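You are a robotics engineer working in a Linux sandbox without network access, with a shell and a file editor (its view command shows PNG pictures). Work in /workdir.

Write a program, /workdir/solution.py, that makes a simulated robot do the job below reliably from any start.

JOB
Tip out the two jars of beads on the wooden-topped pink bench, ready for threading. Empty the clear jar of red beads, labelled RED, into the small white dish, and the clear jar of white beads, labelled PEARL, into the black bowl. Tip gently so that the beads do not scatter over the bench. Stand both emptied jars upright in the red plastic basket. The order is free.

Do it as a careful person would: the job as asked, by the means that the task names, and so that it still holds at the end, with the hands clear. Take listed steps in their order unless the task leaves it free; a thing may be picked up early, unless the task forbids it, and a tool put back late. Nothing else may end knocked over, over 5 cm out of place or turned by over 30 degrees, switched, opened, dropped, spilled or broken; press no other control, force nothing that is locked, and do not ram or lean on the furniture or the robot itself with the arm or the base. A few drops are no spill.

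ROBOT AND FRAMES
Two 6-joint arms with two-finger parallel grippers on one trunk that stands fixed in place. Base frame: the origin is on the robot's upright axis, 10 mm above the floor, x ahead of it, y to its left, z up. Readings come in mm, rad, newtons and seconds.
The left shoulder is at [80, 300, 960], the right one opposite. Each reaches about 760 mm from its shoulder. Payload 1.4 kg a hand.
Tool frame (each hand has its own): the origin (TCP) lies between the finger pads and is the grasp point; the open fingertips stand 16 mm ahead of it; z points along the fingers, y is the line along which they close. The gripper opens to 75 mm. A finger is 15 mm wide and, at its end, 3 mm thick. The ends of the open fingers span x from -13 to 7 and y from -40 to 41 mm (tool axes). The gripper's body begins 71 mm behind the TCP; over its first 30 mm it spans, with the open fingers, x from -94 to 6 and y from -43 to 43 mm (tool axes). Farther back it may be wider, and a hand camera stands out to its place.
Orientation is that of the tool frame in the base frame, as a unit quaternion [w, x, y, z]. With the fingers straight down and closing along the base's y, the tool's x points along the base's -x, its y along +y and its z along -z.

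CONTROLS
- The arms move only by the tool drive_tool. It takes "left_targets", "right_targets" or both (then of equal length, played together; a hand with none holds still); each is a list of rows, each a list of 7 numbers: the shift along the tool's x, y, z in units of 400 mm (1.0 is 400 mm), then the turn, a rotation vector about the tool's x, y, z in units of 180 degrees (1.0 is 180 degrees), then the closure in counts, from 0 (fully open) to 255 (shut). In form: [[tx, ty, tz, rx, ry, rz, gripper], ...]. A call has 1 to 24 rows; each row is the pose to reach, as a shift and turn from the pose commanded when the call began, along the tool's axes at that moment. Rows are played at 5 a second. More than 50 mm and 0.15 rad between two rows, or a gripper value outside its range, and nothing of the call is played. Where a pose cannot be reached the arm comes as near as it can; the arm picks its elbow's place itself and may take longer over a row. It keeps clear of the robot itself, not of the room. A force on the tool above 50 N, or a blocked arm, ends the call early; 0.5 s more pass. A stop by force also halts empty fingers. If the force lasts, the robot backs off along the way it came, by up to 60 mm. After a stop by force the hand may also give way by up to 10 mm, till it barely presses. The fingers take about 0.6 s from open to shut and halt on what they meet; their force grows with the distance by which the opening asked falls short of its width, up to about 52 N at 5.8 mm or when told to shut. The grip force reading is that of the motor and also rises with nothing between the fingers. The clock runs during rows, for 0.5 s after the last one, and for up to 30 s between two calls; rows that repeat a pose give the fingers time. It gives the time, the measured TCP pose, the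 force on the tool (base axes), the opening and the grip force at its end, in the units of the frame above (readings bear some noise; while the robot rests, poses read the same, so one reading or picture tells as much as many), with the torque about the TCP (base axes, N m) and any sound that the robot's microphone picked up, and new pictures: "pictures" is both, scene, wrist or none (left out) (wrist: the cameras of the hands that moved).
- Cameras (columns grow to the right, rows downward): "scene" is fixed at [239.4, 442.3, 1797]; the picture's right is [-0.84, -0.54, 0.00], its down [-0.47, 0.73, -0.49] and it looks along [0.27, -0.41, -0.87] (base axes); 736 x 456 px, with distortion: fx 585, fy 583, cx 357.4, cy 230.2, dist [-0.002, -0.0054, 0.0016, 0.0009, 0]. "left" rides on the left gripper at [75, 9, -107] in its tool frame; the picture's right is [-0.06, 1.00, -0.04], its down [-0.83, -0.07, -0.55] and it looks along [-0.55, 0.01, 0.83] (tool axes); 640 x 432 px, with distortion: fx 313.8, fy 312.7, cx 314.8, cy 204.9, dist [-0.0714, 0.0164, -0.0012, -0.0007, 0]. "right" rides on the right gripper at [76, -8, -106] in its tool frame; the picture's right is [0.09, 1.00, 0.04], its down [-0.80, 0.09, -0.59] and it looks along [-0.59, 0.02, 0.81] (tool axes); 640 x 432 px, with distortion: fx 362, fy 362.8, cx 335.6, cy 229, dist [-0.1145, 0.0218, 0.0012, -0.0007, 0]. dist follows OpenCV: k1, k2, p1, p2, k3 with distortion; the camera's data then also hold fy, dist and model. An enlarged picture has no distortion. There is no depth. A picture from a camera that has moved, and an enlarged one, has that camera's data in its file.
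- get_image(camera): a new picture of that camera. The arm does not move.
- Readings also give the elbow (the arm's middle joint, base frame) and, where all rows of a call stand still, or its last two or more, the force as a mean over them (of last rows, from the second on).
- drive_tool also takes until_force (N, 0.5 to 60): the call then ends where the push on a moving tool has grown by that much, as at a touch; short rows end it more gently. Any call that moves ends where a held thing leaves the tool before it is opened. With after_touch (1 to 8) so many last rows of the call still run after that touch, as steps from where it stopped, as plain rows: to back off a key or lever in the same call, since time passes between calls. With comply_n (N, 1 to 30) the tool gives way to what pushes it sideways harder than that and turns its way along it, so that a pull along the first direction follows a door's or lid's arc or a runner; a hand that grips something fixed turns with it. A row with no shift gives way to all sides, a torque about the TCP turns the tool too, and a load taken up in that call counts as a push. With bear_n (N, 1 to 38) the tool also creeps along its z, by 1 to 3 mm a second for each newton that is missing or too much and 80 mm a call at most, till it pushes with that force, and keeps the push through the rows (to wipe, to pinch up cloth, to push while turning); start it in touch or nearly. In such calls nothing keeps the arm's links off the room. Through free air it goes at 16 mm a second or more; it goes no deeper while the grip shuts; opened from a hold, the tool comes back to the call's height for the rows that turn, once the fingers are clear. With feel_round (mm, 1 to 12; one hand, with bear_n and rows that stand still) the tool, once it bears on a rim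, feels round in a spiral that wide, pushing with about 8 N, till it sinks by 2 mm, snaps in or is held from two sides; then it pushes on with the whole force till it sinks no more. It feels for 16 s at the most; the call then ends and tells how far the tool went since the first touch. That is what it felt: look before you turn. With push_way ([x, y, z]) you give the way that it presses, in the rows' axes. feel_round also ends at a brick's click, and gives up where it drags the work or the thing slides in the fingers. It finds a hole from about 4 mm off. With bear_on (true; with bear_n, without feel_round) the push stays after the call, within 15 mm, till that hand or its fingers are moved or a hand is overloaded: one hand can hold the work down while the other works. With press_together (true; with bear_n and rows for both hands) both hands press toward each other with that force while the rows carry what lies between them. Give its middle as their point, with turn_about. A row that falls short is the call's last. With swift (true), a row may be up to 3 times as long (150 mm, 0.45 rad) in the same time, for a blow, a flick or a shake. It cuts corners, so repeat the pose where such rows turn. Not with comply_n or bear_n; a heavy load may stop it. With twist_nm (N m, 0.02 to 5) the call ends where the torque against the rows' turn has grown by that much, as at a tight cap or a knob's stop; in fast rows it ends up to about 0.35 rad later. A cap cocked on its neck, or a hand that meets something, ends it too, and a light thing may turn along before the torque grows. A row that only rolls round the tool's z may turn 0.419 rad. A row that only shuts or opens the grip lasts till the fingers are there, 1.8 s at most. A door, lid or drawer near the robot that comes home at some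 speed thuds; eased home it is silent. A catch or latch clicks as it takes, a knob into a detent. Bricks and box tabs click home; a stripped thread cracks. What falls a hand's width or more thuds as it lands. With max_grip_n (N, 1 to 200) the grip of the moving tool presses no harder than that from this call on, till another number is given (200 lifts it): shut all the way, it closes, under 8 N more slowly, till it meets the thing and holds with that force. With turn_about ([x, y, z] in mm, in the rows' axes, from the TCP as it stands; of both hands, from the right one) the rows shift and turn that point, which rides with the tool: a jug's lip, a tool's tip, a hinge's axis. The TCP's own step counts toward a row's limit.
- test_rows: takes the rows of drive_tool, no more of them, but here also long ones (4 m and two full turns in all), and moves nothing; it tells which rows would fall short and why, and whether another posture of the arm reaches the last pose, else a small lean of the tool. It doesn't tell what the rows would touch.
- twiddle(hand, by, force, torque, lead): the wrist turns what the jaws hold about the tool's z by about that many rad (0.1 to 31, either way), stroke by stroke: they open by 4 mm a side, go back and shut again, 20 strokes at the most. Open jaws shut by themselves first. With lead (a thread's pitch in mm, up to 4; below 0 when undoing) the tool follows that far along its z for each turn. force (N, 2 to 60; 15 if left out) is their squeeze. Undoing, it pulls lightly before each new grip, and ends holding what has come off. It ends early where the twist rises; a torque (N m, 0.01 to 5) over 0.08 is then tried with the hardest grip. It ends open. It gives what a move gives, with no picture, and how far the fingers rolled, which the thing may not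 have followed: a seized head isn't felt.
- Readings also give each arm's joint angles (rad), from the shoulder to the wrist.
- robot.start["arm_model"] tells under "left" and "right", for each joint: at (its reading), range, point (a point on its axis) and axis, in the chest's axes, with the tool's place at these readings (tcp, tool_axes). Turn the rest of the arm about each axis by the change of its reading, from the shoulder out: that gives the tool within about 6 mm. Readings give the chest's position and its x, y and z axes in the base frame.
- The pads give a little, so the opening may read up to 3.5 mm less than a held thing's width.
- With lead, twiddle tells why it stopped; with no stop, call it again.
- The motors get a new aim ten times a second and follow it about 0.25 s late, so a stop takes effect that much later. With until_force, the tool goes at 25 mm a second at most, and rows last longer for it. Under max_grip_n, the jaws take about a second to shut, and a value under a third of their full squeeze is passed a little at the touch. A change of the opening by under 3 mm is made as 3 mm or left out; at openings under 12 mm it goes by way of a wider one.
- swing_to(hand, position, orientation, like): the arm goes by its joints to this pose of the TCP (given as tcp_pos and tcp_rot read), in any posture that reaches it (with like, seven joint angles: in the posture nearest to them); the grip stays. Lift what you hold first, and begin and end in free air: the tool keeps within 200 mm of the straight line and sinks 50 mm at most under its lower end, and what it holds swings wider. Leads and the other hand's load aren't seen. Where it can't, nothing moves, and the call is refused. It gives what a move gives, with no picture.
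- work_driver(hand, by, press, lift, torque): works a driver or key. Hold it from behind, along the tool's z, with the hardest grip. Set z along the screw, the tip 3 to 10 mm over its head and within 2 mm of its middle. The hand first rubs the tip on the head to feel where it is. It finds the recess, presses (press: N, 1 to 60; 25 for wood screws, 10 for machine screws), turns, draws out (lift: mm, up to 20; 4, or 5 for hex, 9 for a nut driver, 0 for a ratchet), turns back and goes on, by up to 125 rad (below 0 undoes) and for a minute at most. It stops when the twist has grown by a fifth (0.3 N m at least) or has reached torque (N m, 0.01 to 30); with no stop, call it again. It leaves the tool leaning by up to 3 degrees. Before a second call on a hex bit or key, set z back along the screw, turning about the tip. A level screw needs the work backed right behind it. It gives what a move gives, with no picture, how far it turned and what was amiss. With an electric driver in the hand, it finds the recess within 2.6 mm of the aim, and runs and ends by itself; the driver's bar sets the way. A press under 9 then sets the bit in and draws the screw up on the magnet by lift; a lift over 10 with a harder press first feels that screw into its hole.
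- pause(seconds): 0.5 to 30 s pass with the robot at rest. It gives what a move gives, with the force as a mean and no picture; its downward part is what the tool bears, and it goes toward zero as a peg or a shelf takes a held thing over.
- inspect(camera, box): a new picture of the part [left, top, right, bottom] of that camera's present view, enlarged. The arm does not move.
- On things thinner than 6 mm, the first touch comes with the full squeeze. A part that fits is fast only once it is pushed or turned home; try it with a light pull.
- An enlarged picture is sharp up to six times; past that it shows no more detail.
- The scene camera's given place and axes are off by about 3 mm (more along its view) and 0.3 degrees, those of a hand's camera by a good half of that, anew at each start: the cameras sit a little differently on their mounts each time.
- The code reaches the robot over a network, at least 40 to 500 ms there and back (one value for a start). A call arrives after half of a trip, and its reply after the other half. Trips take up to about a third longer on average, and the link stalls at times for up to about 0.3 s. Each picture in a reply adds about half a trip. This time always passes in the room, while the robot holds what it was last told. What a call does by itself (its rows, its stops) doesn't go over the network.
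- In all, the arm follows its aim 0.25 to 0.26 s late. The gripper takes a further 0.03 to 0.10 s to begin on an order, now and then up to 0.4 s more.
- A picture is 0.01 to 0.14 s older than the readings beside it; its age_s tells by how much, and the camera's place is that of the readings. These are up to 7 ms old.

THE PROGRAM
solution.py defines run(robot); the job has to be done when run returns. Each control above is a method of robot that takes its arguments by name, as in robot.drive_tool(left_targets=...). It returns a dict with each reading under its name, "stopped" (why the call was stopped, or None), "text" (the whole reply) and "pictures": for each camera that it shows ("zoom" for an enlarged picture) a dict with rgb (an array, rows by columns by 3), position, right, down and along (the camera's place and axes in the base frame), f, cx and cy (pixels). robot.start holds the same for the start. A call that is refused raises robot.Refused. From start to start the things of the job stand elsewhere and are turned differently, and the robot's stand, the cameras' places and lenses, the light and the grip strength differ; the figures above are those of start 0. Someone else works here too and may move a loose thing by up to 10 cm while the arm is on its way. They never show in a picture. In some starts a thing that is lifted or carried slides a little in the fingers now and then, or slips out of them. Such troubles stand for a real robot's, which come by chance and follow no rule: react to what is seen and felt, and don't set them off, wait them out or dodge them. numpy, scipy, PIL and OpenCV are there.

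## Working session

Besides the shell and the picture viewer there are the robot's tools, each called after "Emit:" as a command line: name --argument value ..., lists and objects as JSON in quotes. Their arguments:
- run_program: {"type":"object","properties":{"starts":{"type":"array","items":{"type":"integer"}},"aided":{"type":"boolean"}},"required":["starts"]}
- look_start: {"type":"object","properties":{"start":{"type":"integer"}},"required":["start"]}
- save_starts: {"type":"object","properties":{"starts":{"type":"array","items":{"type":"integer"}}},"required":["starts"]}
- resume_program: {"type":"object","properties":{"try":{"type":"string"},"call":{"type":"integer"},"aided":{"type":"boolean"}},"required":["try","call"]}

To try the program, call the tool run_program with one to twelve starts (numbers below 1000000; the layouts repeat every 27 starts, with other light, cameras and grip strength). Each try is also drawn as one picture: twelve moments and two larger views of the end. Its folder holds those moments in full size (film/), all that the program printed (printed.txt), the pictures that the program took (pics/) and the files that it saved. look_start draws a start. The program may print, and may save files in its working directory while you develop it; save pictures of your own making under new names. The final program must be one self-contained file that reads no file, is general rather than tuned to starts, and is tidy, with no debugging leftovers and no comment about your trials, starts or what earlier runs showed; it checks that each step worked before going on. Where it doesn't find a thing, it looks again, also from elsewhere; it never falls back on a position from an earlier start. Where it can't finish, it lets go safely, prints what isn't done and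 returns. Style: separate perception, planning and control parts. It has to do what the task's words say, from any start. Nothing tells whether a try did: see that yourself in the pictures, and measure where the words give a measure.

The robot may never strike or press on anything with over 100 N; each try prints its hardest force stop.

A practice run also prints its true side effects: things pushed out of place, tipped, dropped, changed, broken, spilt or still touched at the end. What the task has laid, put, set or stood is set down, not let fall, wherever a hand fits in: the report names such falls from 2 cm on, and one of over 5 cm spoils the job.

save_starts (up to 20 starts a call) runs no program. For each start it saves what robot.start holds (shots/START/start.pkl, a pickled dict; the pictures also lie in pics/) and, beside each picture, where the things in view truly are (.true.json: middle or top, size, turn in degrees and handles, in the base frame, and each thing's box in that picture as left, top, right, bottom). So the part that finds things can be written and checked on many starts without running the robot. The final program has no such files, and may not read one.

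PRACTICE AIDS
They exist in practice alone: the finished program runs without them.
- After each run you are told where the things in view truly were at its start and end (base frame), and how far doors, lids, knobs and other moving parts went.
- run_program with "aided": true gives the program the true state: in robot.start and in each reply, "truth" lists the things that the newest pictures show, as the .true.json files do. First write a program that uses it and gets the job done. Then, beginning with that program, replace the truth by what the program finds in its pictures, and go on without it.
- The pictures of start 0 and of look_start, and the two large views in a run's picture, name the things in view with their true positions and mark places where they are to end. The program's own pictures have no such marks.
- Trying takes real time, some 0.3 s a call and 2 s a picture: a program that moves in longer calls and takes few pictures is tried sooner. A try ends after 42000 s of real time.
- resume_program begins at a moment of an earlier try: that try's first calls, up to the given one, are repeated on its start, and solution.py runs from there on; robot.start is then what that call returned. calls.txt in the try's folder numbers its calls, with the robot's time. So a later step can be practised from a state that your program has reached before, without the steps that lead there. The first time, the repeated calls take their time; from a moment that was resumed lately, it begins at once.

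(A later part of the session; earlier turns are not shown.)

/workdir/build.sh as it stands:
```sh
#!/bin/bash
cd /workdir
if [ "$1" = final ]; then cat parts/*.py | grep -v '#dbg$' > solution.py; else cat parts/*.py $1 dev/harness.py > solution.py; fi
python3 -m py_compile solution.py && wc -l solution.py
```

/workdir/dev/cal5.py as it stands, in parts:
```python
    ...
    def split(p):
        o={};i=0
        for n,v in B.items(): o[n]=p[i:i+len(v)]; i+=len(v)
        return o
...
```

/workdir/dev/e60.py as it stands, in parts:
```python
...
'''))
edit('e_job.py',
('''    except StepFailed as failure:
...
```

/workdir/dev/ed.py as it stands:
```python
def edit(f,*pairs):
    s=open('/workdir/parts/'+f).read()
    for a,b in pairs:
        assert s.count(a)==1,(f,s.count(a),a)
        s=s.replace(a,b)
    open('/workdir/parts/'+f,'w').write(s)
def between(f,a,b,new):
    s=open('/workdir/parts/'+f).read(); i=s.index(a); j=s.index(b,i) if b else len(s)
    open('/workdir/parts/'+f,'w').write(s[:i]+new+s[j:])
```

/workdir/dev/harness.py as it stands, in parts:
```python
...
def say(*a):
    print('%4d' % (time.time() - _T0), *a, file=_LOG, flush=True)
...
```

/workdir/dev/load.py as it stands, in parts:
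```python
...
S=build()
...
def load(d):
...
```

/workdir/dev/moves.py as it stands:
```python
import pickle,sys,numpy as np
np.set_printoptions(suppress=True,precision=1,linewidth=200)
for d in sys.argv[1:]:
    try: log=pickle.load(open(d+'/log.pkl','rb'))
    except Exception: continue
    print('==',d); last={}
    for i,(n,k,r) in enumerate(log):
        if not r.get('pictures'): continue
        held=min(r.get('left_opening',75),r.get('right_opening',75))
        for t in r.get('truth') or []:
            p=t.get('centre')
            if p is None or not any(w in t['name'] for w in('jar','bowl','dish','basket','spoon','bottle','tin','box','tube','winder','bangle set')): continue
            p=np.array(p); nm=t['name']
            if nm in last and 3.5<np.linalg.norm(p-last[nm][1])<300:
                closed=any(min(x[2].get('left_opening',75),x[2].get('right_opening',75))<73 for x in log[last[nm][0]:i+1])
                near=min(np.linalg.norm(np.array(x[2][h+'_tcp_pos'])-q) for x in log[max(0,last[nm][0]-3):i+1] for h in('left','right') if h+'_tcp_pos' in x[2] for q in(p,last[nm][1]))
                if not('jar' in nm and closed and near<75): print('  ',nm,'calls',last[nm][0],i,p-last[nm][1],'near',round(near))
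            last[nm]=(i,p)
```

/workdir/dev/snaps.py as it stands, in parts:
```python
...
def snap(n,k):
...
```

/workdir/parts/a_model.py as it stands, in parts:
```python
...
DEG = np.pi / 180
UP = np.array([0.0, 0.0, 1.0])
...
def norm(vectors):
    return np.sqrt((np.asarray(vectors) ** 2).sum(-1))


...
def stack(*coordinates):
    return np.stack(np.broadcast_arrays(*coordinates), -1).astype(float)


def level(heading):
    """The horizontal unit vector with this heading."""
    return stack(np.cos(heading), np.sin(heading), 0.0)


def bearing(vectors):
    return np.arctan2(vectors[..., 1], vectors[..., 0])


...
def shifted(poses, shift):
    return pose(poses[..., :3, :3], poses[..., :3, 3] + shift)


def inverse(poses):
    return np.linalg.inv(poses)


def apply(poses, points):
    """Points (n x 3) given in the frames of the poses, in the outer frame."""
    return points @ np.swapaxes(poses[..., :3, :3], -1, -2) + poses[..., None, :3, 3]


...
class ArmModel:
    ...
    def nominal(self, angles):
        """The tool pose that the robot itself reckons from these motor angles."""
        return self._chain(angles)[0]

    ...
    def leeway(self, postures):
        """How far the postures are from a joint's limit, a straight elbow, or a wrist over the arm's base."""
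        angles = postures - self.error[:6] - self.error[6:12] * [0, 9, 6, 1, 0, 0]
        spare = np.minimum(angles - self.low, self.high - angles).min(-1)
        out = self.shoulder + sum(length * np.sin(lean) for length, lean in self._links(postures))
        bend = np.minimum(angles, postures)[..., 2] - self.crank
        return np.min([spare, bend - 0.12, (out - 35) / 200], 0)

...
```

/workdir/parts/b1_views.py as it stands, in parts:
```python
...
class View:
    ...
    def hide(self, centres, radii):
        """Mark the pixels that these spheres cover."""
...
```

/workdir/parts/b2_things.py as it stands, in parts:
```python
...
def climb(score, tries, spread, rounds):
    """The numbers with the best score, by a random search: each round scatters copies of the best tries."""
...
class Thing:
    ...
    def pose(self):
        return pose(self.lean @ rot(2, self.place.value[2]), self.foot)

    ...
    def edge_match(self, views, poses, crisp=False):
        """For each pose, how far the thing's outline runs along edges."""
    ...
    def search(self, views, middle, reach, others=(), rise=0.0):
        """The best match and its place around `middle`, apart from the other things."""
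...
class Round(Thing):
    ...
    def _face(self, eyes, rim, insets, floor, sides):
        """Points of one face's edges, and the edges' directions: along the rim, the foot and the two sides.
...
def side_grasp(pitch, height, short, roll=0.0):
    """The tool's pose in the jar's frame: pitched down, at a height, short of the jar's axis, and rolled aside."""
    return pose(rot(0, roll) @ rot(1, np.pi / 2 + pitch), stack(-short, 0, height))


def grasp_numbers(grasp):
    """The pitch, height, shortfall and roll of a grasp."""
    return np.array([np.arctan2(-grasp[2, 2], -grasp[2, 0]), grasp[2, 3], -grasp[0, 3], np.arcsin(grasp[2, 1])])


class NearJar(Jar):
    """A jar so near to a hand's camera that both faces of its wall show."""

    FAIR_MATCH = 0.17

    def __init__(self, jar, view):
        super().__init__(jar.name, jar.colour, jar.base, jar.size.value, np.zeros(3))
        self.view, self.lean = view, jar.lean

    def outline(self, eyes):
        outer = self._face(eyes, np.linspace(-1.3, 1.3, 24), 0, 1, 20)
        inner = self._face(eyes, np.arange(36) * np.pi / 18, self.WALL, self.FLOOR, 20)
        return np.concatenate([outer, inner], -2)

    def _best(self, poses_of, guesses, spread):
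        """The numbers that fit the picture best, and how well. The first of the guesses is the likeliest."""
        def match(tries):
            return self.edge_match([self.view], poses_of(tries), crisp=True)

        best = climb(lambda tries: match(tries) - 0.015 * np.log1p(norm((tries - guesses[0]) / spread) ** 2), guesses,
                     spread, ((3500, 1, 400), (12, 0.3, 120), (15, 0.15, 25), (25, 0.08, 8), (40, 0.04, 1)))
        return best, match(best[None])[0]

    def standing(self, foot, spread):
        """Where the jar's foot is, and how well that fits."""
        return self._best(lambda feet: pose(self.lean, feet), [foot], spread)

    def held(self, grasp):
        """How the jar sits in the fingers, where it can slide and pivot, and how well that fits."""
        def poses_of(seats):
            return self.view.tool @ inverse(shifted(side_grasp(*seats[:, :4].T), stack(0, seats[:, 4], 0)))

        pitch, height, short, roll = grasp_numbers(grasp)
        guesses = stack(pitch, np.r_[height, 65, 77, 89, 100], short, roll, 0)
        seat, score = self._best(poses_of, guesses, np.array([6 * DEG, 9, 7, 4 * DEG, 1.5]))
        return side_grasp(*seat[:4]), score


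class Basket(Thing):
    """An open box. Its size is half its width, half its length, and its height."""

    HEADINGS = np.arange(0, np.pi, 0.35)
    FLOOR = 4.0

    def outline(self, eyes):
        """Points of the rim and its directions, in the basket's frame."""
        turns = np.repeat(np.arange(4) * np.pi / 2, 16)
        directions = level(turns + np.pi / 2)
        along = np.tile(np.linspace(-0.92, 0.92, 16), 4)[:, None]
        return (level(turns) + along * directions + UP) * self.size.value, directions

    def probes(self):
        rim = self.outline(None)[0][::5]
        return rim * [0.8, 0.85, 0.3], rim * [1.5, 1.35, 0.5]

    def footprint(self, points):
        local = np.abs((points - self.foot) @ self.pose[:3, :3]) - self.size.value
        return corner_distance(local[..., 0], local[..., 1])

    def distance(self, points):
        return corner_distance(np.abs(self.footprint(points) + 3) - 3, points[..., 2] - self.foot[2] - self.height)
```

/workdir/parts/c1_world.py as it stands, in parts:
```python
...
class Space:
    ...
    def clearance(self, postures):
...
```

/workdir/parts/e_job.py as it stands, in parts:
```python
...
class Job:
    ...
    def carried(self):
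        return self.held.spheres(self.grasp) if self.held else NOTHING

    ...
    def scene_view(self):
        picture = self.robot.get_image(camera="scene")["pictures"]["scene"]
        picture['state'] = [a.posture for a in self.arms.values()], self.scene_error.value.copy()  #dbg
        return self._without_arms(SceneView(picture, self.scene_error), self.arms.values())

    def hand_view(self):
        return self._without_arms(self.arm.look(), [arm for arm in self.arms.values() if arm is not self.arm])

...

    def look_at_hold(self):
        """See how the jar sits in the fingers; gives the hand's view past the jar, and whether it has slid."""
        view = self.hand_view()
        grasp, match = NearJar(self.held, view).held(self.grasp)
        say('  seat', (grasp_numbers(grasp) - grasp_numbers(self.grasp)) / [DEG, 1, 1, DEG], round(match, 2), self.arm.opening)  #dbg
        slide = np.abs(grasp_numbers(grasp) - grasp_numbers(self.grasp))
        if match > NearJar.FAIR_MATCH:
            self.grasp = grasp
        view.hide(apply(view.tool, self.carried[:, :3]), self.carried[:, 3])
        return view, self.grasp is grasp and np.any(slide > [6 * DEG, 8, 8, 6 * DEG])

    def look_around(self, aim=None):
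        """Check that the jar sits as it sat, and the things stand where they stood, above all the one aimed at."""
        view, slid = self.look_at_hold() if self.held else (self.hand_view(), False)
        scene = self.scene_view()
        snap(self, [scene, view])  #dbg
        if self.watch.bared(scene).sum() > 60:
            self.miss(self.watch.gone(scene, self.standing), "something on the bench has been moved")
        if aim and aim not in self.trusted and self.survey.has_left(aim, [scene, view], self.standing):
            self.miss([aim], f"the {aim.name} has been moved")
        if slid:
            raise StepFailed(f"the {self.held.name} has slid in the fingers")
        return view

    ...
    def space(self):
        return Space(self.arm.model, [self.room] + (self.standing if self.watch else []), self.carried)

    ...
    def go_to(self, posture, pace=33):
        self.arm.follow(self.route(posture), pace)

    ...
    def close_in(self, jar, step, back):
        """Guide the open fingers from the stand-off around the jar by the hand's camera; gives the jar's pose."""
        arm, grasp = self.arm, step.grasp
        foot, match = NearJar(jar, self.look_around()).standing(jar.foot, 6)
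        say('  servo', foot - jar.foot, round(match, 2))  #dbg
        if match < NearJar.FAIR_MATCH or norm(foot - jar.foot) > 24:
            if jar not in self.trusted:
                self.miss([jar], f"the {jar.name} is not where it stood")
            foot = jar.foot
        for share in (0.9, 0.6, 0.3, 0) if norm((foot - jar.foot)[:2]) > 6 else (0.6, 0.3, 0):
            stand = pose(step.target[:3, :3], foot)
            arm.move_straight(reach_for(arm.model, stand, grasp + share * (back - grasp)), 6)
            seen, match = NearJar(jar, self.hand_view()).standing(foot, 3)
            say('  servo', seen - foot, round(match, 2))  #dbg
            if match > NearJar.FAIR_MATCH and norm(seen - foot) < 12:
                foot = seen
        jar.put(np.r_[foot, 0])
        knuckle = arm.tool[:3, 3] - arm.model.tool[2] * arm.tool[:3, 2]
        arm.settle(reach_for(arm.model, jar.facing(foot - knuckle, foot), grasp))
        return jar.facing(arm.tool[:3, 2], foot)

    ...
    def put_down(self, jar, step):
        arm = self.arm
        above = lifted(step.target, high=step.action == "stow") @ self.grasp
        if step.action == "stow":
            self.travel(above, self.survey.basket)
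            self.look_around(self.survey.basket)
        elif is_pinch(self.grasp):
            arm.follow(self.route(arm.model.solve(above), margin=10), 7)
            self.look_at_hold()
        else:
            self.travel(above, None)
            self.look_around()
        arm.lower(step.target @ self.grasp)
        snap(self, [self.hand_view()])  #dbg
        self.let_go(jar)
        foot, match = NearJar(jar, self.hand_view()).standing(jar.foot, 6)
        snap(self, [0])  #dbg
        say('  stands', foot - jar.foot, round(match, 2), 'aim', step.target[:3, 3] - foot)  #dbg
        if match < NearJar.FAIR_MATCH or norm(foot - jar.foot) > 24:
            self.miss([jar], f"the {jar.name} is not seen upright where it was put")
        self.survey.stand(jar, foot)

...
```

```bash
cd /workdir/dev && cat > e61.py <<'E'
from ed import *
between('b2_things.py','class NearJar(Jar):','class Basket(Thing):','''class NearJar(Jar):
    """A jar so near to a hand's camera that both faces of its wall show."""

    FAIR_MATCH = 0.17

    def __init__(self, jar):
        super().__init__(jar.name, jar.colour, jar.base, jar.size.value, np.zeros(3))
        self.lean = jar.lean

    def outline(self, eyes):
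        outer = self._face(eyes, np.linspace(-1.3, 1.3, 24), 0, 1, 20)
        inner = self._face(eyes, np.arange(36) * np.pi / 18, self.WALL, self.FLOOR, 20)
        return np.concatenate([outer, inner], -2)

    def _best(self, match, guesses, spread):
        """The numbers that match best, and whether they match fairly. The first of the guesses is the likeliest."""
        def score(tries):
            return match(tries) / self.FAIR_MATCH - 0.09 * np.log1p(norm((tries - guesses[0]) / spread) ** 2)

        rounds = (3500, 1, 400), (12, 0.3, 120), (15, 0.15, 25), (25, 0.08, 8), (40, 0.04, 1)
        best = climb(score, guesses, spread, rounds)
        NearJar.last = round(match(best[None])[0] / self.FAIR_MATCH, 2)  #dbg
        return best, match(best[None])[0] > self.FAIR_MATCH

    def standing(self, view, foot, spread):
        """Where the jar's foot is, and whether the jar shows clearly there, near the place expected."""
        def match(feet):
            return self.edge_match([view], pose(self.lean, feet), crisp=True)

        seen, clear = self._best(match, [foot], spread)
        return seen, clear and norm(seen - foot) < 4 * spread


class HeldJar(NearJar):
    """A jar in the fingers. Its outline includes the edges of its label, lest one be taken for the rim."""

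    FAIR_MATCH = 0.13

    def outline(self, eyes):
        radius, taper, height = self.size.value
        shares = np.repeat([[0.3], [0.7]], 24, 0)
        angles = bearing(eyes)[..., None] + np.tile(np.linspace(-1.3, 1.3, 24), 2)
        label = (radius - taper * (1 - shares)) * level(angles) + shares * height * UP, level(angles + np.pi / 2)
        return np.concatenate([super().outline(eyes), label], -2)

    def seat(self, views, grasp):
        """The grasp after the jar may have slid and pivoted from this one, and whether the jar shows clearly so."""
        def match(seats):
            jars = inverse(shifted(side_grasp(*seats[:, :4].T), stack(0, seats[:, 4], 0)))
            return np.mean([self.edge_match([view], view.tool @ jars, crisp=True) for view in views], 0)

        pitch, height, short, roll = grasp_numbers(grasp)
        guesses = stack(pitch, np.r_[height, 65, 77, 89, 100], short, roll, 0)
        seat, clear = self._best(match, guesses, np.array([6 * DEG, 9, 7, 4 * DEG, 1.5]))
        return side_grasp(*seat[:4]), clear


''')
edit('b2_things.py',('''class NearJar(Jar):''','''def grasps_differ(first, second):
    return np.any(np.abs(grasp_numbers(first) - grasp_numbers(second)) > [6 * DEG, 7, 7, 6 * DEG])


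class NearJar(Jar):'''))
s=open('../parts/c1_world.py').read()
open('../parts/c1_world.py','w').write(s+'''

def plan_nods(space, posture, random):
    """Two free postures near this one, with the hand pitched up and down, so that its camera's background changes."""
    postures = posture + random.uniform(-1, 1, (300, 6)) * [0.04, 0.05, 0.05, 0.06, 0.1, 0.1]
    free = (space.clearance(postures) > min(space.clearance(posture), 25)) & (space.model.leeway(postures) > 0.04)
    postures = np.r_[[posture], postures[free]]
    pitches = space.model.nominal(postures)[:, 2, 2]
    return postures[[pitches.argmax(), pitches.argmin()]]
''')
between('e_job.py','    def look_at_hold(self):','        scene = self.scene_view()\n        snap(self, [scene, view])','''    def nodding_views(self):
        """Views of the held jar against other backgrounds; the hand comes back to where it is."""
        start, views = self.arm.posture, []
        for posture in (*plan_nods(self.space, start, self.random), start):
            self.go_to(posture, 8)
            views.append(self.hand_view())
            snap(self, [0])  #dbg
        return views

    def look_at_hold(self):
        """See how the jar sits in the fingers, with more views if in doubt; gives the hand's view past the jar."""
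        jar, views = HeldJar(self.held), [self.hand_view()]
        grasp, clear = jar.seat(views, self.grasp)
        if not clear or grasps_differ(grasp, self.grasp):
            say('  doubt', (grasp_numbers(grasp) - grasp_numbers(self.grasp)) / [DEG, 1, 1, DEG], NearJar.last)  #dbg
            views = self.nodding_views()
            grasp, clear = jar.seat(views, self.grasp)
        say('  seat', (grasp_numbers(grasp) - grasp_numbers(self.grasp)) / [DEG, 1, 1, DEG], NearJar.last, self.arm.opening)  #dbg
        if clear:
            self.grasp = grasp
        view = views[-1]
        view.hide(apply(view.tool, self.carried[:, :3]), self.carried[:, 3])
        return view

    def look_around(self, aim=None):
        """Check that the jar sits as it sat, and the things stand where they stood, above all the one aimed at."""
        grasp = self.grasp
        view = self.look_at_hold() if self.held else self.hand_view()
''')
edit('e_job.py',('        if slid:\n','        if self.held and grasps_differ(grasp, self.grasp):\n'),
('''        foot, match = NearJar(jar, self.look_around()).standing(jar.foot, 6)
        say('  servo', foot - jar.foot, round(match, 2))  #dbg
        if match < NearJar.FAIR_MATCH or norm(foot - jar.foot) > 24:
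''','''        foot, found = NearJar(jar).standing(self.look_around(), jar.foot, 6)
        say('  servo', foot - jar.foot, NearJar.last)  #dbg
        if not found:
'''),
('''            seen, match = NearJar(jar, self.hand_view()).standing(foot, 3)
            say('  servo', seen - foot, round(match, 2))  #dbg
            if match > NearJar.FAIR_MATCH and norm(seen - foot) < 12:
''','''            seen, found = NearJar(jar).standing(self.hand_view(), foot, 3)
            say('  servo', seen - foot, NearJar.last)  #dbg
            if found:
'''),
('''        foot, match = NearJar(jar, self.hand_view()).standing(jar.foot, 6)
''','''        foot, found = NearJar(jar).standing(self.hand_view(), jar.foot, 6)
'''),
('''round(match, 2), 'aim', step.target[:3, 3] - foot)  #dbg
        if match < NearJar.FAIR_MATCH or norm(foot - jar.foot) > 24:
''','''NearJar.last, 'aim', step.target[:3, 3] - foot)  #dbg
        if not found:
'''))
E
PYTHONPATH=. python3 e61.py; cat load.py | head -20
cat > t54.py <<'E'
from snaps import *
D=S.DEG
C=pickle.load(open('holds2.pkl','rb')); T={(c[0],c[1]):c[4] for c in C}
for k in (20,21): T[273,k]=T[273,19]
for k in (33,34,36,37): T[283,k]=T[283,32]
T[277,35]=T[277,34]
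for k in range(26,32): T[214,k]=np.array([33*D,96,-1,0])
part=int(sys.argv[1]); out=[[],[],[]]; keys=list(T)[part::2]; E=[]
for i,key in enumerate(keys):
    o=snap(*key); g=S.side_grasp(*T[key])
    for j,d in enumerate(([0,0,0,0],[7*D,-26,0,0],[5*D,-11,0,0])):
        if j and i%3!=j: continue
        r,ok=S.HeldJar(o.held).seat(o.views[-1:],S.side_grasp(*(T[key]+d))); e=(S.grasp_numbers(r)-T[key])/[D,1,1,D]
        if j==0: E.append(e)
        if not ok or S.grasps_differ(r,g): out[j].append('%d:%d(%.0f,%.0f,%.0f)%s%s'%(*key,*e[:3],'' if ok else '?','' if S.grasps_differ(r,S.side_grasp(*(T[key]+d))) else 'MISS'))
print(len(keys),'median',np.median(E,0),'mad',np.median(np.abs(E),0))
for o in out: print(len(o),' '.join(o))
E
export OMP_NUM_THREADS=1; time (python3 t54.py 0 > o0.txt 2>&1 & python3 t54.py 1 > o1.txt 2>&1; wait); cat o0.txt o1.txt
```

```text
import pickle,sys,glob,numpy as np,cv2,importlib,time,re
sys.path.insert(0,'/workdir')
np.set_printoptions(suppress=True,linewidth=220,precision=2)
import types
def build(*names):
    S=types.ModuleType('S'); sys.modules['S']=S; S.say=print
    for f in sorted(glob.glob('/workdir/parts/*.py')): exec(compile(open(f).read(),f,'exec'),S.__dict__)
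    return S
S=build()
SURVEYS=sorted(glob.glob('/workdir/runs/00[78]_start*'),key=lambda s:int(s.split('start')[1]))
NAMES={'red jar':'red bead jar','pearl jar':'pearl bead jar','dish':'bead dish','bowl':'tint bowl','basket':'plastic basket'}
def truth_of(n):
    import json
    T={}
    for k in (n%27,n%27+27):
        for f in glob.glob(f'/workdir/shots/{k}/**/*.true.json',recursive=True):
            d=json.load(open(f)); d=d if isinstance(d,list) else d['things']
            for t in d: T[t['name']]=t
    return T
def load(d):
239 median [ 0.27  0.14 -0.25  0.01] mad [0.42 0.24 0.47 0.19]
3 212:39(3,12,3) 214:26(6,-1,2) 227:26(3,8,-2)
5 212:39(3,-30,1)MISS 213:25(1,-30,-2) 227:26(7,-33,2)MISS 270:9(6,30,2) 278:32(3,-39,-7)
2 214:28(6,-2,0) 226:37(-1,-9,-0)MISS
238 median [ 0.2   0.12 -0.2   0.02] mad [0.35 0.27 0.49 0.17]
4 203:37(-3,-18,1) 212:40(-1,-1,7) 214:29(6,-3,2) 285:20(6,8,3)
6 203:37(4,-37,4) 212:40(-0,-1,7) 237:29(8,-34,0) 240:32(5,-29,-6)MISS 276:17(3,-16,-4) 278:26(8,-3,-2)
1 214:29(6,-3,3)
real	8m38.737s
user	16m40.196s
sys	0m14.305s
```

```bash
cd /workdir && cat > dev/nod.py <<'E'
_seat = HeldJar.seat; _r = np.random.default_rng()
def _doubting(self, views, grasp):
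    g, ok = _seat(self, views, grasp)
    return g, ok and (len(views) > 1 or _r.random() > .4)
HeldJar.seat = _doubting
E
./build.sh dev/nod.py
```

```text
2119 solution.py
```

Emit:
run_program --starts '[286,287,288,289,296,310]' --aided true

```text
start 286: the program ran to its end; ended at 629 s after 319 calls; force stops 0; side effects: none; picture: runs/019_start286/film.png
truly, at the start (base frame, mm): red bead jar middle [774.0, -89.0, 894.0], turned 163.0 degrees; bead dish middle [396.0, 110.0, 864.0], turned -18.0 degrees; narrow red basket top [402.0, -314.0, 848.0], turned 172.0 degrees; pearl bead jar middle [728.0, 60.0, 894.0], turned 138.0 degrees; tint bowl middle [433.0, -20.0, 871.0], turned -38.0 degrees; plastic basket middle [402.0, -314.0, 874.0], turned 172.0 degrees; spool winder switch middle [567.0, -362.0, 896.0], slid to -0.0 (shut 0.0, open 2.0); thread spool winder middle [616.0, -311.0, 945.0], turned -95.0 degrees; spool winder spindle middle [642.0, -363.0, 904.0], turned to -0.0 degrees (shut 0.0, open 360.0); bead spoon middle [551.0, 75.0, 851.0], turned -148.0 degrees; lace roll middle [370.0, -597.0, 859.0], turned -138.0 degrees; broad bangle middle [190.0, 585.0, 853.0], turned 175.0 degrees; lace bench second upper drawer middle [426.0, -504.0, 578.0], slid to 0.0 (shut 0.0, open 340.0); empty spool middle [321.0, -674.0, 870.0], turned -157.0 degrees; lace meter zero key middle [481.0, -694.0, 906.0], slid to -0.0 (shut 0.0, open 2.0); thread spool winder cord middle [801.0, -374.0, 864.0]
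truly, at the end (base frame, mm): red bead jar middle [411.0, -260.0, 898.0], turned 110.0 degrees; bead dish middle [396.0, 110.0, 864.0], turned -18.0 degrees; narrow red basket top [402.0, -314.0, 848.0], turned 172.0 degrees; pearl bead jar middle [401.0, -371.0, 898.0], turned 45.0 degrees; tint bowl middle [433.0, -20.0, 871.0], turned -38.0 degrees; plastic basket middle [402.0, -314.0, 874.0], turned 172.0 degrees; broad bangle middle [190.0, 585.0, 853.0], turned 175.0 degrees; spool winder switch middle [567.0, -362.0, 896.0], slid to -0.0 (shut 0.0, open 2.0); lace roll middle [370.0, -597.0, 859.0], turned -138.0 degrees; polishing rouge bar middle [43.0, 627.0, 858.0], turned -15.0 degrees
truly, parts that move: spool winder switch slides from 0 (shut) to 2 (open) mm: -0 at the start, -0 to -0 on the way, -0 at the end; spool winder spindle turns from 0 (shut) to 360 (open) degrees: -0 at the start, -0 to -0 on the way, -0 at the end; lace bench second upper drawer slides from 0 (shut) to 340 (open) mm: 0 at the start, 0 to 0 on the way, 0 at the end; lace meter zero key slides from 0 (shut) to 2 (open) mm: -0 at the start, -0 to -0 on the way, -0 at the end; gold sequins drawer slides from 0 (shut) to 115 (open) mm: 0 at the start, 0 to 0 on the way, 0 at the end; black sequins drawer slides from 0 (shut) to 115 (open) mm: 0 at the start, 0 to 0 on the way, 0 at the end; teal sequins drawer slides from 0 (shut) to 115 (open) mm: 0 at the start, 0 to 0 on the way, 0 at the end; blue sequins drawer slides from 0 (shut) to 115 (open) mm: 0 at the start, 0 to 0 on the way, 0 at the end
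Planning anew: the left arm stopped: stopped in row 7 (left hand): the held thing left the tool; the commanded pose is now the measured one.
Planning anew: the RED jar has slipped out of the fingers.

start 287: the program ran to its end; ended at 476 s after 235 calls; force stops 0; side effects: none; picture: runs/019_start287/film.png
truly, at the start (base frame, mm): red bead jar middle [606.0, 32.0, 896.0], turned 106.0 degrees; bead dish middle [432.0, 94.0, 866.0], turned 63.0 degrees; narrow red basket top [414.0, -318.0, 850.0], turned -165.0 degrees; pearl bead jar middle [753.0, -51.0, 896.0], turned -84.0 degrees; tint bowl middle [429.0, -43.0, 874.0], turned 158.0 degrees; plastic basket middle [414.0, -318.0, 876.0], turned -165.0 degrees; spool winder switch middle [598.0, -348.0, 898.0], slid to -0.0 (shut 0.0, open 2.0); lace roll middle [399.0, -536.0, 861.0], turned -165.0 degrees; bead spoon middle [590.0, 126.0, 853.0], turned 151.0 degrees; thread spool winder middle [649.0, -298.0, 947.0], turned -96.0 degrees; spool winder spindle middle [673.0, -351.0, 906.0], turned to -0.0 degrees (shut 0.0, open 360.0); lace bench second upper drawer middle [453.0, -485.0, 580.0], slid to 0.0 (shut 0.0, open 340.0); lace meter zero key middle [502.0, -676.0, 908.0], slid to -0.0 (shut 0.0, open 2.0); empty spool middle [359.0, -699.0, 873.0], turned 174.0 degrees; thread spool winder cord middle [832.0, -366.0, 866.0]
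truly, at the end (base frame, mm): red bead jar middle [434.0, -371.0, 900.0], turned 36.0 degrees; bead dish middle [432.0, 94.0, 866.0], turned 63.0 degrees; narrow red basket top [414.0, -318.0, 850.0], turned -165.0 degrees; pearl bead jar middle [395.0, -245.0, 900.0], turned -149.0 degrees; tint bowl middle [429.0, -43.0, 874.0], turned 158.0 degrees; plastic basket middle [414.0, -318.0, 876.0], turned -165.0 degrees; lace roll middle [399.0, -536.0, 861.0], turned -165.0 degrees; spool winder switch middle [598.0, -348.0, 898.0], slid to -0.0 (shut 0.0, open 2.0); empty spool middle [364.0, -649.0, 873.0], turned 174.0 degrees
truly, parts that move: spool winder switch slides from 0 (shut) to 2 (open) mm: -0 at the start, -0 to -0 on the way, -0 at the end; spool winder spindle turns from 0 (shut) to 360 (open) degrees: -0 at the start, -0 to -0 on the way, -0 at the end; lace bench second upper drawer slides from 0 (shut) to 340 (open) mm: 0 at the start, 0 to 0 on the way, 0 at the end; lace meter zero key slides from 0 (shut) to 2 (open) mm: -0 at the start, -0 to -0 on the way, -0 at the end; black sequins drawer slides from 0 (shut) to 115 (open) mm: 0 at the start, 0 to 0 on the way, 0 at the end; blue sequins drawer slides from 0 (shut) to 115 (open) mm: 0 at the start, 0 to 0 on the way, 0 at the end; gold sequins drawer slides from 0 (shut) to 115 (open) mm: 0 at the start, 0 to 0 on the way, 0 at the end; teal sequins drawer slides from 0 (shut) to 115 (open) mm: 0 at the start, 0 to 0 on the way, 0 at the end
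Planning anew: the left arm stopped: stopped in row 4 (left hand): the held thing left the tool; the commanded pose is now the measured one.
Planning anew: the RED jar has slipped out of the fingers.

start 288: the program ran to its end; ended at 386 s after 184 calls; force stops 0; side effects: none; picture: runs/019_start288/film.png
truly, at the start (base frame, mm): red bead jar middle [752.0, 126.0, 900.0], turned 156.0 degrees; bead dish middle [386.0, 118.0, 870.0], turned 141.0 degrees; narrow red basket top [412.0, -237.0, 854.0], turned 171.0 degrees; pearl bead jar middle [577.0, -58.0, 900.0], turned -28.0 degrees; tint bowl middle [420.0, -24.0, 877.0], turned -110.0 degrees; plastic basket middle [412.0, -237.0, 880.0], turned 171.0 degrees; spool winder switch middle [575.0, -313.0, 902.0], slid to -0.0 (shut 0.0, open 2.0); bead spoon middle [535.0, 153.0, 857.0], turned 171.0 degrees; lace roll middle [364.0, -485.0, 864.0], turned 134.0 degrees; thread spool winder middle [624.0, -263.0, 951.0], turned -95.0 degrees; spool winder spindle middle [650.0, -315.0, 910.0], turned to -0.0 degrees (shut 0.0, open 360.0); lace bench second upper drawer middle [432.0, -453.0, 584.0], slid to -0.0 (shut 0.0, open 340.0); lace meter zero key middle [485.0, -643.0, 912.0], slid to -0.0 (shut 0.0, open 2.0); empty spool middle [342.0, -669.0, 877.0], turned 175.0 degrees; broad bangle middle [209.0, 639.0, 859.0], turned 175.0 degrees; thread spool winder cord middle [809.0, -327.0, 870.0]
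truly, at the end (base frame, mm): red bead jar middle [433.0, -298.0, 904.0], turned 106.0 degrees; bead dish middle [386.0, 118.0, 870.0], turned 141.0 degrees; narrow red basket top [412.0, -237.0, 854.0], turned 171.0 degrees; pearl bead jar middle [422.0, -186.0, 904.0], turned -3.0 degrees; tint bowl middle [420.0, -24.0, 877.0], turned -110.0 degrees; plastic basket middle [412.0, -237.0, 880.0], turned 171.0 degrees; lace roll middle [364.0, -485.0, 864.0], turned 134.0 degrees; empty spool middle [305.0, -603.0, 877.0], turned -143.0 degrees; bead spoon middle [535.0, 153.0, 857.0], turned 171.0 degrees; broad bangle middle [209.0, 639.0, 859.0], turned 175.0 degrees; spool winder switch middle [575.0, -313.0, 902.0], slid to -0.0 (shut 0.0, open 2.0)
truly, parts that move: spool winder switch slides from 0 (shut) to 2 (open) mm: -0 at the start, -0 to -0 on the way, -0 at the end; spool winder spindle turns from 0 (shut) to 360 (open) degrees: -0 at the start, -0 to -0 on the way, -0 at the end; lace bench second upper drawer slides from 0 (shut) to 340 (open) mm: -0 at the start, -0 to -0 on the way, -0 at the end; lace meter zero key slides from 0 (shut) to 2 (open) mm: -0 at the start, -0 to -0 on the way, -0 at the end; orange sequins drawer slides from 0 (shut) to 115 (open) mm: 0 at the start, 0 to 0 on the way, 0 at the end; rose sequins drawer slides from 0 (shut) to 115 (open) mm: -0 at the start, -0 to -0 on the way, -0 at the end; blue sequins drawer slides from 0 (shut) to 115 (open) mm: -0 at the start, -0 to -0 on the way, -0 at the end; gold sequins drawer slides from 0 (shut) to 115 (open) mm: 0 at the start, 0 to 0 on the way, 0 at the end
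Planning anew: something on the bench has been moved.

start 289: the program ran to its end; ended at 575 s after 263 calls; force stops 0; side effects: none; picture: runs/019_start289/film.png
truly, at the start (base frame, mm): red bead jar middle [817.0, 305.0, 903.0], turned -51.0 degrees; bead dish middle [422.0, 288.0, 873.0], turned 103.0 degrees; narrow red basket top [459.0, -113.0, 857.0], turned -2.0 degrees; pearl bead jar middle [681.0, 35.0, 903.0], turned 74.0 degrees; tint bowl middle [431.0, 122.0, 880.0], turned 71.0 degrees; lace roll middle [443.0, -361.0, 868.0], turned -147.0 degrees; plastic basket middle [459.0, -113.0, 883.0], turned -2.0 degrees; empty spool middle [482.0, -483.0, 882.0], turned 170.0 degrees; bead spoon middle [602.0, 309.0, 859.0], turned 175.0 degrees; empty spool middle [442.0, -558.0, 882.0], turned -179.0 degrees; spool winder switch middle [633.0, -179.0, 905.0], slid to -0.0 (shut 0.0, open 2.0); lace bench second upper drawer middle [507.0, -334.0, 587.0], slid to 0.0 (shut 0.0, open 340.0); thread spool winder middle [677.0, -122.0, 954.0], turned -89.0 degrees; spool winder spindle middle [708.0, -172.0, 913.0], turned to -0.0 degrees (shut 0.0, open 360.0)
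truly, at the end (base frame, mm): red bead jar middle [458.0, -152.0, 907.0], turned -64.0 degrees; bead dish middle [422.0, 288.0, 873.0], turned 103.0 degrees; narrow red basket top [459.0, -113.0, 857.0], turned -2.0 degrees; pearl bead jar middle [431.0, -37.0, 907.0], turned 109.0 degrees; tint bowl middle [431.0, 122.0, 880.0], turned 71.0 degrees; lace roll middle [443.0, -361.0, 868.0], turned -147.0 degrees; plastic basket middle [459.0, -113.0, 883.0], turned -2.0 degrees; empty spool middle [482.0, -483.0, 882.0], turned 170.0 degrees; empty spool middle [442.0, -558.0, 882.0], turned -179.0 degrees; bead spoon middle [602.0, 309.0, 859.0], turned 175.0 degrees
truly, parts that move: spool winder switch slides from 0 (shut) to 2 (open) mm: -0 at the start, -0 to -0 on the way, -0 at the end; lace bench second upper drawer slides from 0 (shut) to 340 (open) mm: 0 at the start, 0 to 0 on the way, 0 at the end; spool winder spindle turns from 0 (shut) to 360 (open) degrees: -0 at the start, -0 to -0 on the way, -0 at the end; orange sequins drawer slides from 0 (shut) to 115 (open) mm: 0 at the start, 0 to 0 on the way, 0 at the end; rose sequins drawer slides from 0 (shut) to 115 (open) mm: 0 at the start, 0 to 0 on the way, 0 at the end; white sequins drawer slides from 0 (shut) to 115 (open) mm: 0 at the start, 0 to 0 on the way, 0 at the end; gold beads drawer slides from 0 (shut) to 115 (open) mm: 0 at the start, 0 to 0 on the way, 0 at the end; purple sequins drawer slides from 0 (shut) to 115 (open) mm: 0 at the start, 0 to 0 on the way, 0 at the end

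start 296: the program ran to its end; ended at 469 s after 226 calls; force stops 0; side effects: none; picture: runs/019_start296/film.png
truly, at the start (base frame, mm): red bead jar middle [811.0, 186.0, 897.0], turned 167.0 degrees; bead dish middle [426.0, 226.0, 867.0], turned 75.0 degrees; narrow red basket top [441.0, -139.0, 851.0], turned -1.0 degrees; pearl bead jar middle [605.0, 25.0, 897.0], turned 100.0 degrees; tint bowl middle [426.0, 98.0, 874.0], turned 15.0 degrees; lace roll middle [452.0, -439.0, 861.0], turned -150.0 degrees; plastic basket middle [441.0, -139.0, 877.0], turned -1.0 degrees; empty spool middle [402.0, -574.0, 876.0], turned 178.0 degrees; bead spoon middle [594.0, 186.0, 854.0], turned 124.0 degrees; spool winder switch middle [613.0, -257.0, 899.0], slid to -0.0 (shut 0.0, open 2.0); empty spool middle [400.0, -624.0, 876.0], turned 178.0 degrees; lace bench second upper drawer middle [478.0, -404.0, 581.0], slid to 0.0 (shut 0.0, open 340.0); thread spool winder middle [660.0, -203.0, 948.0], turned -92.0 degrees; lace meter zero key middle [541.0, -591.0, 909.0], slid to -0.0 (shut 0.0, open 2.0); broad bangle middle [244.0, 672.0, 856.0], turned 145.0 degrees; spool winder spindle middle [688.0, -254.0, 907.0], turned to -0.0 degrees (shut 0.0, open 360.0)
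truly, at the end (base frame, mm): red bead jar middle [417.0, -68.0, 901.0], turned 127.0 degrees; bead dish middle [426.0, 226.0, 867.0], turned 75.0 degrees; narrow red basket top [441.0, -139.0, 851.0], turned -1.0 degrees; pearl bead jar middle [444.0, -182.0, 901.0], turned 132.0 degrees; tint bowl middle [426.0, 98.0, 874.0], turned 15.0 degrees; lace roll middle [452.0, -439.0, 861.0], turned -150.0 degrees; plastic basket middle [441.0, -139.0, 877.0], turned -1.0 degrees; empty spool middle [402.0, -574.0, 876.0], turned 178.0 degrees; empty spool middle [400.0, -624.0, 876.0], turned 178.0 degrees; spool winder switch middle [613.0, -257.0, 899.0], slid to -0.0 (shut 0.0, open 2.0); broad bangle middle [244.0, 672.0, 856.0], turned 145.0 degrees
truly, parts that move: spool winder switch slides from 0 (shut) to 2 (open) mm: -0 at the start, -0 to -0 on the way, -0 at the end; lace bench second upper drawer slides from 0 (shut) to 340 (open) mm: 0 at the start, 0 to 0 on the way, 0 at the end; lace meter zero key slides from 0 (shut) to 2 (open) mm: -0 at the start, -0 to -0 on the way, -0 at the end; spool winder spindle turns from 0 (shut) to 360 (open) degrees: -0 at the start, -0 to -0 on the way, -0 at the end; orange sequins drawer slides from 0 (shut) to 115 (open) mm: 0 at the start, 0 to 0 on the way, 0 at the end; rose sequins drawer slides from 0 (shut) to 115 (open) mm: 0 at the start, 0 to 0 on the way, 0 at the end; white sequins drawer slides from 0 (shut) to 115 (open) mm: 0 at the start, 0 to 0 on the way, 0 at the end; purple sequins drawer slides from 0 (shut) to 115 (open) mm: 0 at the start, 0 to 0 on the way, 0 at the end

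start 310: the program ran to its end; ended at 558 s after 242 calls; force stops 0; side effects: none; picture: runs/019_start310/film.png
truly, at the start (base frame, mm): red bead jar middle [724.0, 246.0, 901.0], turned -83.0 degrees; bead dish middle [415.0, 88.0, 871.0], turned 170.0 degrees; narrow red basket top [389.0, -123.0, 855.0], turned -178.0 degrees; pearl bead jar middle [604.0, 47.0, 901.0], turned 108.0 degrees; tint bowl middle [385.0, 207.0, 879.0], turned 132.0 degrees; lace roll middle [398.0, -386.0, 866.0], turned 163.0 degrees; empty spool middle [384.0, -485.0, 878.0], turned 132.0 degrees; empty spool middle [419.0, -573.0, 878.0], turned -178.0 degrees; bead spoon middle [591.0, 274.0, 858.0], turned 141.0 degrees; plastic basket middle [389.0, -123.0, 882.0], turned -178.0 degrees; card core middle [411.0, -643.0, 878.0], turned -178.0 degrees; lace meter zero key middle [558.0, -531.0, 913.0], slid to -0.0 (shut 0.0, open 2.0); lace bench second upper drawer middle [483.0, -348.0, 585.0], slid to 0.0 (shut 0.0, open 340.0); spool winder switch middle [608.0, -192.0, 903.0], slid to -0.0 (shut 0.0, open 2.0); thread cone middle [423.0, -733.0, 910.0], turned -178.0 degrees; lace winder crank middle [585.0, -683.0, 883.0], turned to 0.0 degrees (shut 0.0, open 360.0)
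truly, at the end (base frame, mm): red bead jar middle [359.0, -203.0, 905.0], turned -125.0 degrees; bead dish middle [415.0, 87.0, 871.0], turned 170.0 degrees; narrow red basket top [392.0, -128.0, 855.0], turned -178.0 degrees; pearl bead jar middle [395.0, -56.0, 905.0], turned 112.0 degrees; tint bowl middle [385.0, 207.0, 879.0], turned 132.0 degrees; lace roll middle [398.0, -386.0, 866.0], turned 163.0 degrees; empty spool middle [384.0, -485.0, 878.0], turned 132.0 degrees; plastic basket middle [392.0, -128.0, 882.0], turned -178.0 degrees; empty spool middle [419.0, -573.0, 878.0], turned -178.0 degrees; bead spoon middle [591.0, 274.0, 858.0], turned 141.0 degrees; spool winder switch middle [608.0, -192.0, 903.0], slid to -0.0 (shut 0.0, open 2.0); lace meter zero key middle [558.0, -531.0, 913.0], slid to -0.0 (shut 0.0, open 2.0); card core middle [411.0, -643.0, 878.0], turned -178.0 degrees
truly, parts that move: lace meter zero key slides from 0 (shut) to 2 (open) mm: -0 at the start, -0 to -0 on the way, -0 at the end; lace bench second upper drawer slides from 0 (shut) to 340 (open) mm: 0 at the start, 0 to 0 on the way, 0 at the end; spool winder switch slides from 0 (shut) to 2 (open) mm: -0 at the start, -0 to -0 on the way, -0 at the end; lace winder crank turns from 0 (shut) to 360 (open) degrees: 0 at the start, 0 to 0 on the way, 0 at the end; rose sequins drawer slides from 0 (shut) to 115 (open) mm: 0 at the start, 0 to 0 on the way, 0 at the end; orange sequins drawer slides from 0 (shut) to 115 (open) mm: 0 at the start, 0 to 0 on the way, 0 at the end; purple sequins drawer slides from 0 (shut) to 115 (open) mm: 0 at the start, 0 to 0 on the way, 0 at the end; white sequins drawer slides from 0 (shut) to 115 (open) mm: 0 at the start, 0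 to 0 on the way, 0 at the end
Planning anew: the black bowl has been moved.
Planning anew: the left arm stopped: stopped in row 9 (left hand): the held thing left the tool; the commanded pose is now the measured one.
Planning anew: the RED jar has slipped out of the fingers.
Planning anew: the white dish has been moved.
Planning anew: the RED jar has slid in the fingers.
```

```bash
cd /workdir; for n in 286 287 288 289 296 310; do echo == $n; grep -e FAILED -e again -e STEP runs/019_start$n/dbg.txt | cut -c6-65 | sed -e 's/  */ /g' -e 's/ p[0-9]* h.*//' -e 's/STEP //' | tr '\n' '|'; echo; done; python3 - <<'E'
import re,glob,numpy as np
for f in sorted(glob.glob('runs/019_*/dbg.txt')):
    d=None
    for l in open(f):
        m=re.search(r'(doubt|seat) \[(.*)\] ([\d.-]+)',l)
        if m:
            v=np.array(m.group(2).split(),float)
            if m.group(1)=='doubt': d=v,m.group(3)
            else:
                if abs(v).max()>4 or (d and abs(d[0]).max()>4): print(f[14:17],l[:5],d,v,m.group(3))
                d=None
E
cd dev; python3 moves.py ../runs/019_* | cut -c1-150; grep -B6 -A8 'FAILED' ../runs/019_start288/dbg.txt | cut -c1-120
```

```text
== 286
40 PEARL jar pick l 0.67|65 PEARL jar pour l 0.67|98 PEARL jar set down l 0.35|114 PEARL jar pick r 0.03|132 PEARL jar stow r 0.03|162 RED jar pick r 0.65|178 RED jar set down r 0.60|199 RED jar pick l 0.26|FAILED the left arm stopped: stopped in row 7 (left hand): t|FAILED the RED jar has slipped out of the fingers| again RED jar 0.73 [-14.33 8.15]|236 RED jar pick l 0.27|263 RED jar pour l 0.20|293 RED jar stow l 0.01| again RED jar 0.91 [12.88 6.9 ]| again PEARL jar 0.84 [-0.11 0.29]|
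== 287
42 PEARL jar pick r 0.32|64 PEARL jar pour r 0.27|97 PEARL jar stow r 0.05|120 RED jar pick l 0.73|144 RED jar pour l 0.72|173 RED jar set down l 0.37|FAILED the left arm stopped: stopped in row 4 (left hand): t|FAILED the RED jar has slipped out of the fingers| again RED jar 0.7 [ -5.59 -16.38]|194 RED jar pick r 0.03|210 RED jar stow r 0.03| again RED jar 0.75 [ 0.52 -2.69]| again PEARL jar 0.69 [-0.84 -5.35]|
== 288
39 RED jar pick l 0.37|57 RED jar pour l 0.36|FAILED something on the bench has been moved|72 RED jar pour l 0.36|97 RED jar stow l 0.14|118 PEARL jar pick l 0.32|140 PEARL jar pour l 0.27|158 PEARL jar stow l 0.05| again RED jar 0.46 [-6.36 -8.71]| again PEARL jar 0.46 [-4.9 -4.91]|
== 289
43 RED jar pick l 0.75|69 RED jar set down l 0.69|89 RED jar pick l 0.35|108 RED jar pour l 0.29|138 RED jar stow l 0.07|162 PEARL jar pick l 1.18|184 PEARL jar set down l 0.87|196 PEARL jar pick l 0.38|215 PEARL jar pour l 0.25|245 PEARL jar stow l 0.18| again RED jar 0.79 [-0.67 0.77]| again PEARL jar 0.81 [-1.49 3.88]|
== 296
43 PEARL jar pick l 0.29|67 PEARL jar pour l 0.31|97 PEARL jar stow l 0.05|116 RED jar pick l 1.20|135 RED jar set down l 1.13|150 RED jar pick l 0.79|163 RED jar pour l 0.65|195 RED jar stow l 0.07| again RED jar 0.39 [-0.65 -7.84]| again PEARL jar 0.53 [-0.55 -1.77]|
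== 310
41 PEARL jar pick l 0.29|59 PEARL jar pour l 0.25|FAILED the black bowl has been moved| again black bowl 0.84 [1.25 1.52]|64 PEARL jar pour l 0.27|87 PEARL jar stow l 0.05|116 RED jar pick l 1.78|FAILED the left arm stopped: stopped in row 9 (left hand): t|FAILED the RED jar has slipped out of the fingers| again RED jar 0.75 [-19.45 6.82]|149 RED jar pick l 1.78|165 RED jar pour l 1.90|FAILED the white dish has been moved| again white dish 0.53 [ 2.11 -1.05]|177 RED jar pour l 2.04|209 RED jar stow l 0.27|FAILED the RED jar has slid in the fingers|219 RED jar stow l 0.34| again RED jar 0.46 [-1.87 -4.75]| again PEARL jar 0.76 [ 2.84 -15.72]|
286  312  (array([ 5.16,  0.18,  1.61, -0.6 ]), '1.86') [ 5.75 -0.08  1.67  0.36] 1.66
286 1208  (array([ 2.65, -0.1 , -0.99,  0.06]), '2.6') [ 6.41 -1.72  0.32  0.46] 2.06
287  292  (array([4.11, 0.21, 0.61, 0.05]), '2.37') [ 4.06 -0.15  0.22 -0.15] 2.42
287  978  (array([ 4.78,  0.04,  0.96, -0.06]), '1.75') [4.59 0.88 0.22 0.29] 1.52
310 1088  (array([-0.41,  0.4 ,  0.89, -0.52]), '2.24') [ 1.91 -9.92  1.43  0.53] 1.27
== ../runs/019_start286
== ../runs/019_start287
== ../runs/019_start288
== ../runs/019_start289
== ../runs/019_start296
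== ../runs/019_start310
   pearl bead jar calls 203 205 [ 3. -5.  0.] near 140
   plastic basket calls 203 205 [ 2. -5.  0.] near 215
 284   snap 6 64
 288   seat [-0.   -0.14 -0.05 -0.08] 1.61 70.2
 295   snap 7 65
 295   left? white dish 0.8 0.8 [-0.07  2.82]
 307   seat [ 0.25 -0.49  0.3   0.23] 1.91 70.2
 311   snap 8 68
 311 FAILED something on the bench has been moved
 311 route 40.0 [34. 72.] 6
 327   snap 9 71
 328   new clutter 0
 338 STEP 72 RED jar pour l 0.36 p20 h90 s-1 [228.  18.][]
 338 route 40.0 [72. 34.] 3
 368   seat [-1.27 -0.84  0.79 -0.14] 1.53 70.2
 372   snap 10 74
 372   left? white dish 0.73 0.73 [-0.32  0.7 ]
```

```bash
cd /workdir && sed -n '/STEP 177/,$p' runs/019_start310/dbg.txt | cut -c1-100 | grep -v -e 'left?' | tail -75 | awk '{printf "%s | ", $0} NR%2==0{print ""}' | sed 's/  */ /g'
```

```text
 826 STEP 177 RED jar pour l 2.04 p16 h87 s-2 [228. 36.][] | 826 route 40.0 [72. 29.] 2 | 
 860 seat [ 1.94 -0.52 -0.11 0.21] 2.66 69.2 | 864 snap 36 180 | 
 876 seat [ 0.31 -0.18 0.7 0.31] 2.58 69.3 | 880 snap 37 184 | 
 893 doubt [ 0.13 0.18 -0.53 -0.05] 3.08 | 893 route 40.0 [27. 67.] 2 | 
 902 snap 38 188 | 902 route 40.0 [69. 27.] 2 | 
 911 snap 39 190 | 911 route 40.0 [25. 27.] 2 | 
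 916 snap 40 192 | 920 seat [ 0.11 0.26 -0.41 -0.55] 2.62 69.3 | 
 928 snap 41 193 | 970 doubt [ 0.14 0.26 -1.25 0.38] 2.64 | 
 970 route 40.0 [-0. 9.] 4 | 988 snap 42 201 | 
 988 route 40.0 [6. 0.] 3 | 998 snap 43 203 | 
 998 route 40.0 [ 3. -0.] 2 | 1005 snap 44 205 | 
1009 seat [ 0.06 0.07 -0.59 0.09] 2.6 69.0 | 1009 snap 45 205 | 
1009 tilt 124.78896773040587 | 1034 speckle white dish None | 
1038 STEP 209 RED jar stow l 0.27 p19 h87 s-3 r589 y12 @360,-206 | 1038 route 40.0 [27. 23.] 7 | 
1062 doubt [-0.41 0.4 0.89 -0.52] 2.24 | 1062 route 40.0 [72. 72.] 2 | 
1070 snap 46 213 | 1070 route 40.0 [72. 33.] 2 | 
1078 snap 47 215 | 1078 route 40.0 [31. 72.] 2 | 
1084 snap 48 217 | 1088 seat [ 1.91 -9.92 1.43 0.53] 1.27 68.6 | 
1096 snap 49 218 | 1096 FAILED the RED jar has slid in the fingers | 
1105 STEP 219 RED jar stow l 0.34 p20 h77 s-1 r589 y12 @360,-206 | 1105 route 40.0 [72. 22.] 2 | 
1125 doubt [-0.84 0.89 -0.88 0.42] 1.96 | 1125 route 40.0 [72. 72.] 2 | 
1133 snap 50 222 | 1133 route 40.0 [72. 47.] 2 | 
1143 snap 51 224 | 1143 route 40.0 [44. 72.] 2 | 
1148 snap 52 226 | 1152 seat [ 0.03 -0.17 -0.02 -0.5 ] 1.86 68.6 | 
1160 snap 53 227 | 1166 seat [-0.8 0.06 0.19 -0.53] 2.08 68.6 | 
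1170 snap 54 230 | 1183 lower [11.2 7.2 3.4 4.2] | 
1187 snap 55 236 | 1194 snap 56 239 | 
1194 stands [-0.38 1.23 4.6 ] 1.39 aim [ 0.02 -0.24 -4.6 ] | 1194 route 40.0 [12. 28.] 2 | 
1202 again RED jar 0.46 [-1.87 -4.75] | 1202 again PEARL jar 0.76 [ 2.84 -15.72] | 
1203 snap 57 242 | 1203 speckle white dish 0.070188224 | 
1203 speckle black bowl 0.06598687 | 1203 END MB 671 cpu 165 | 
```

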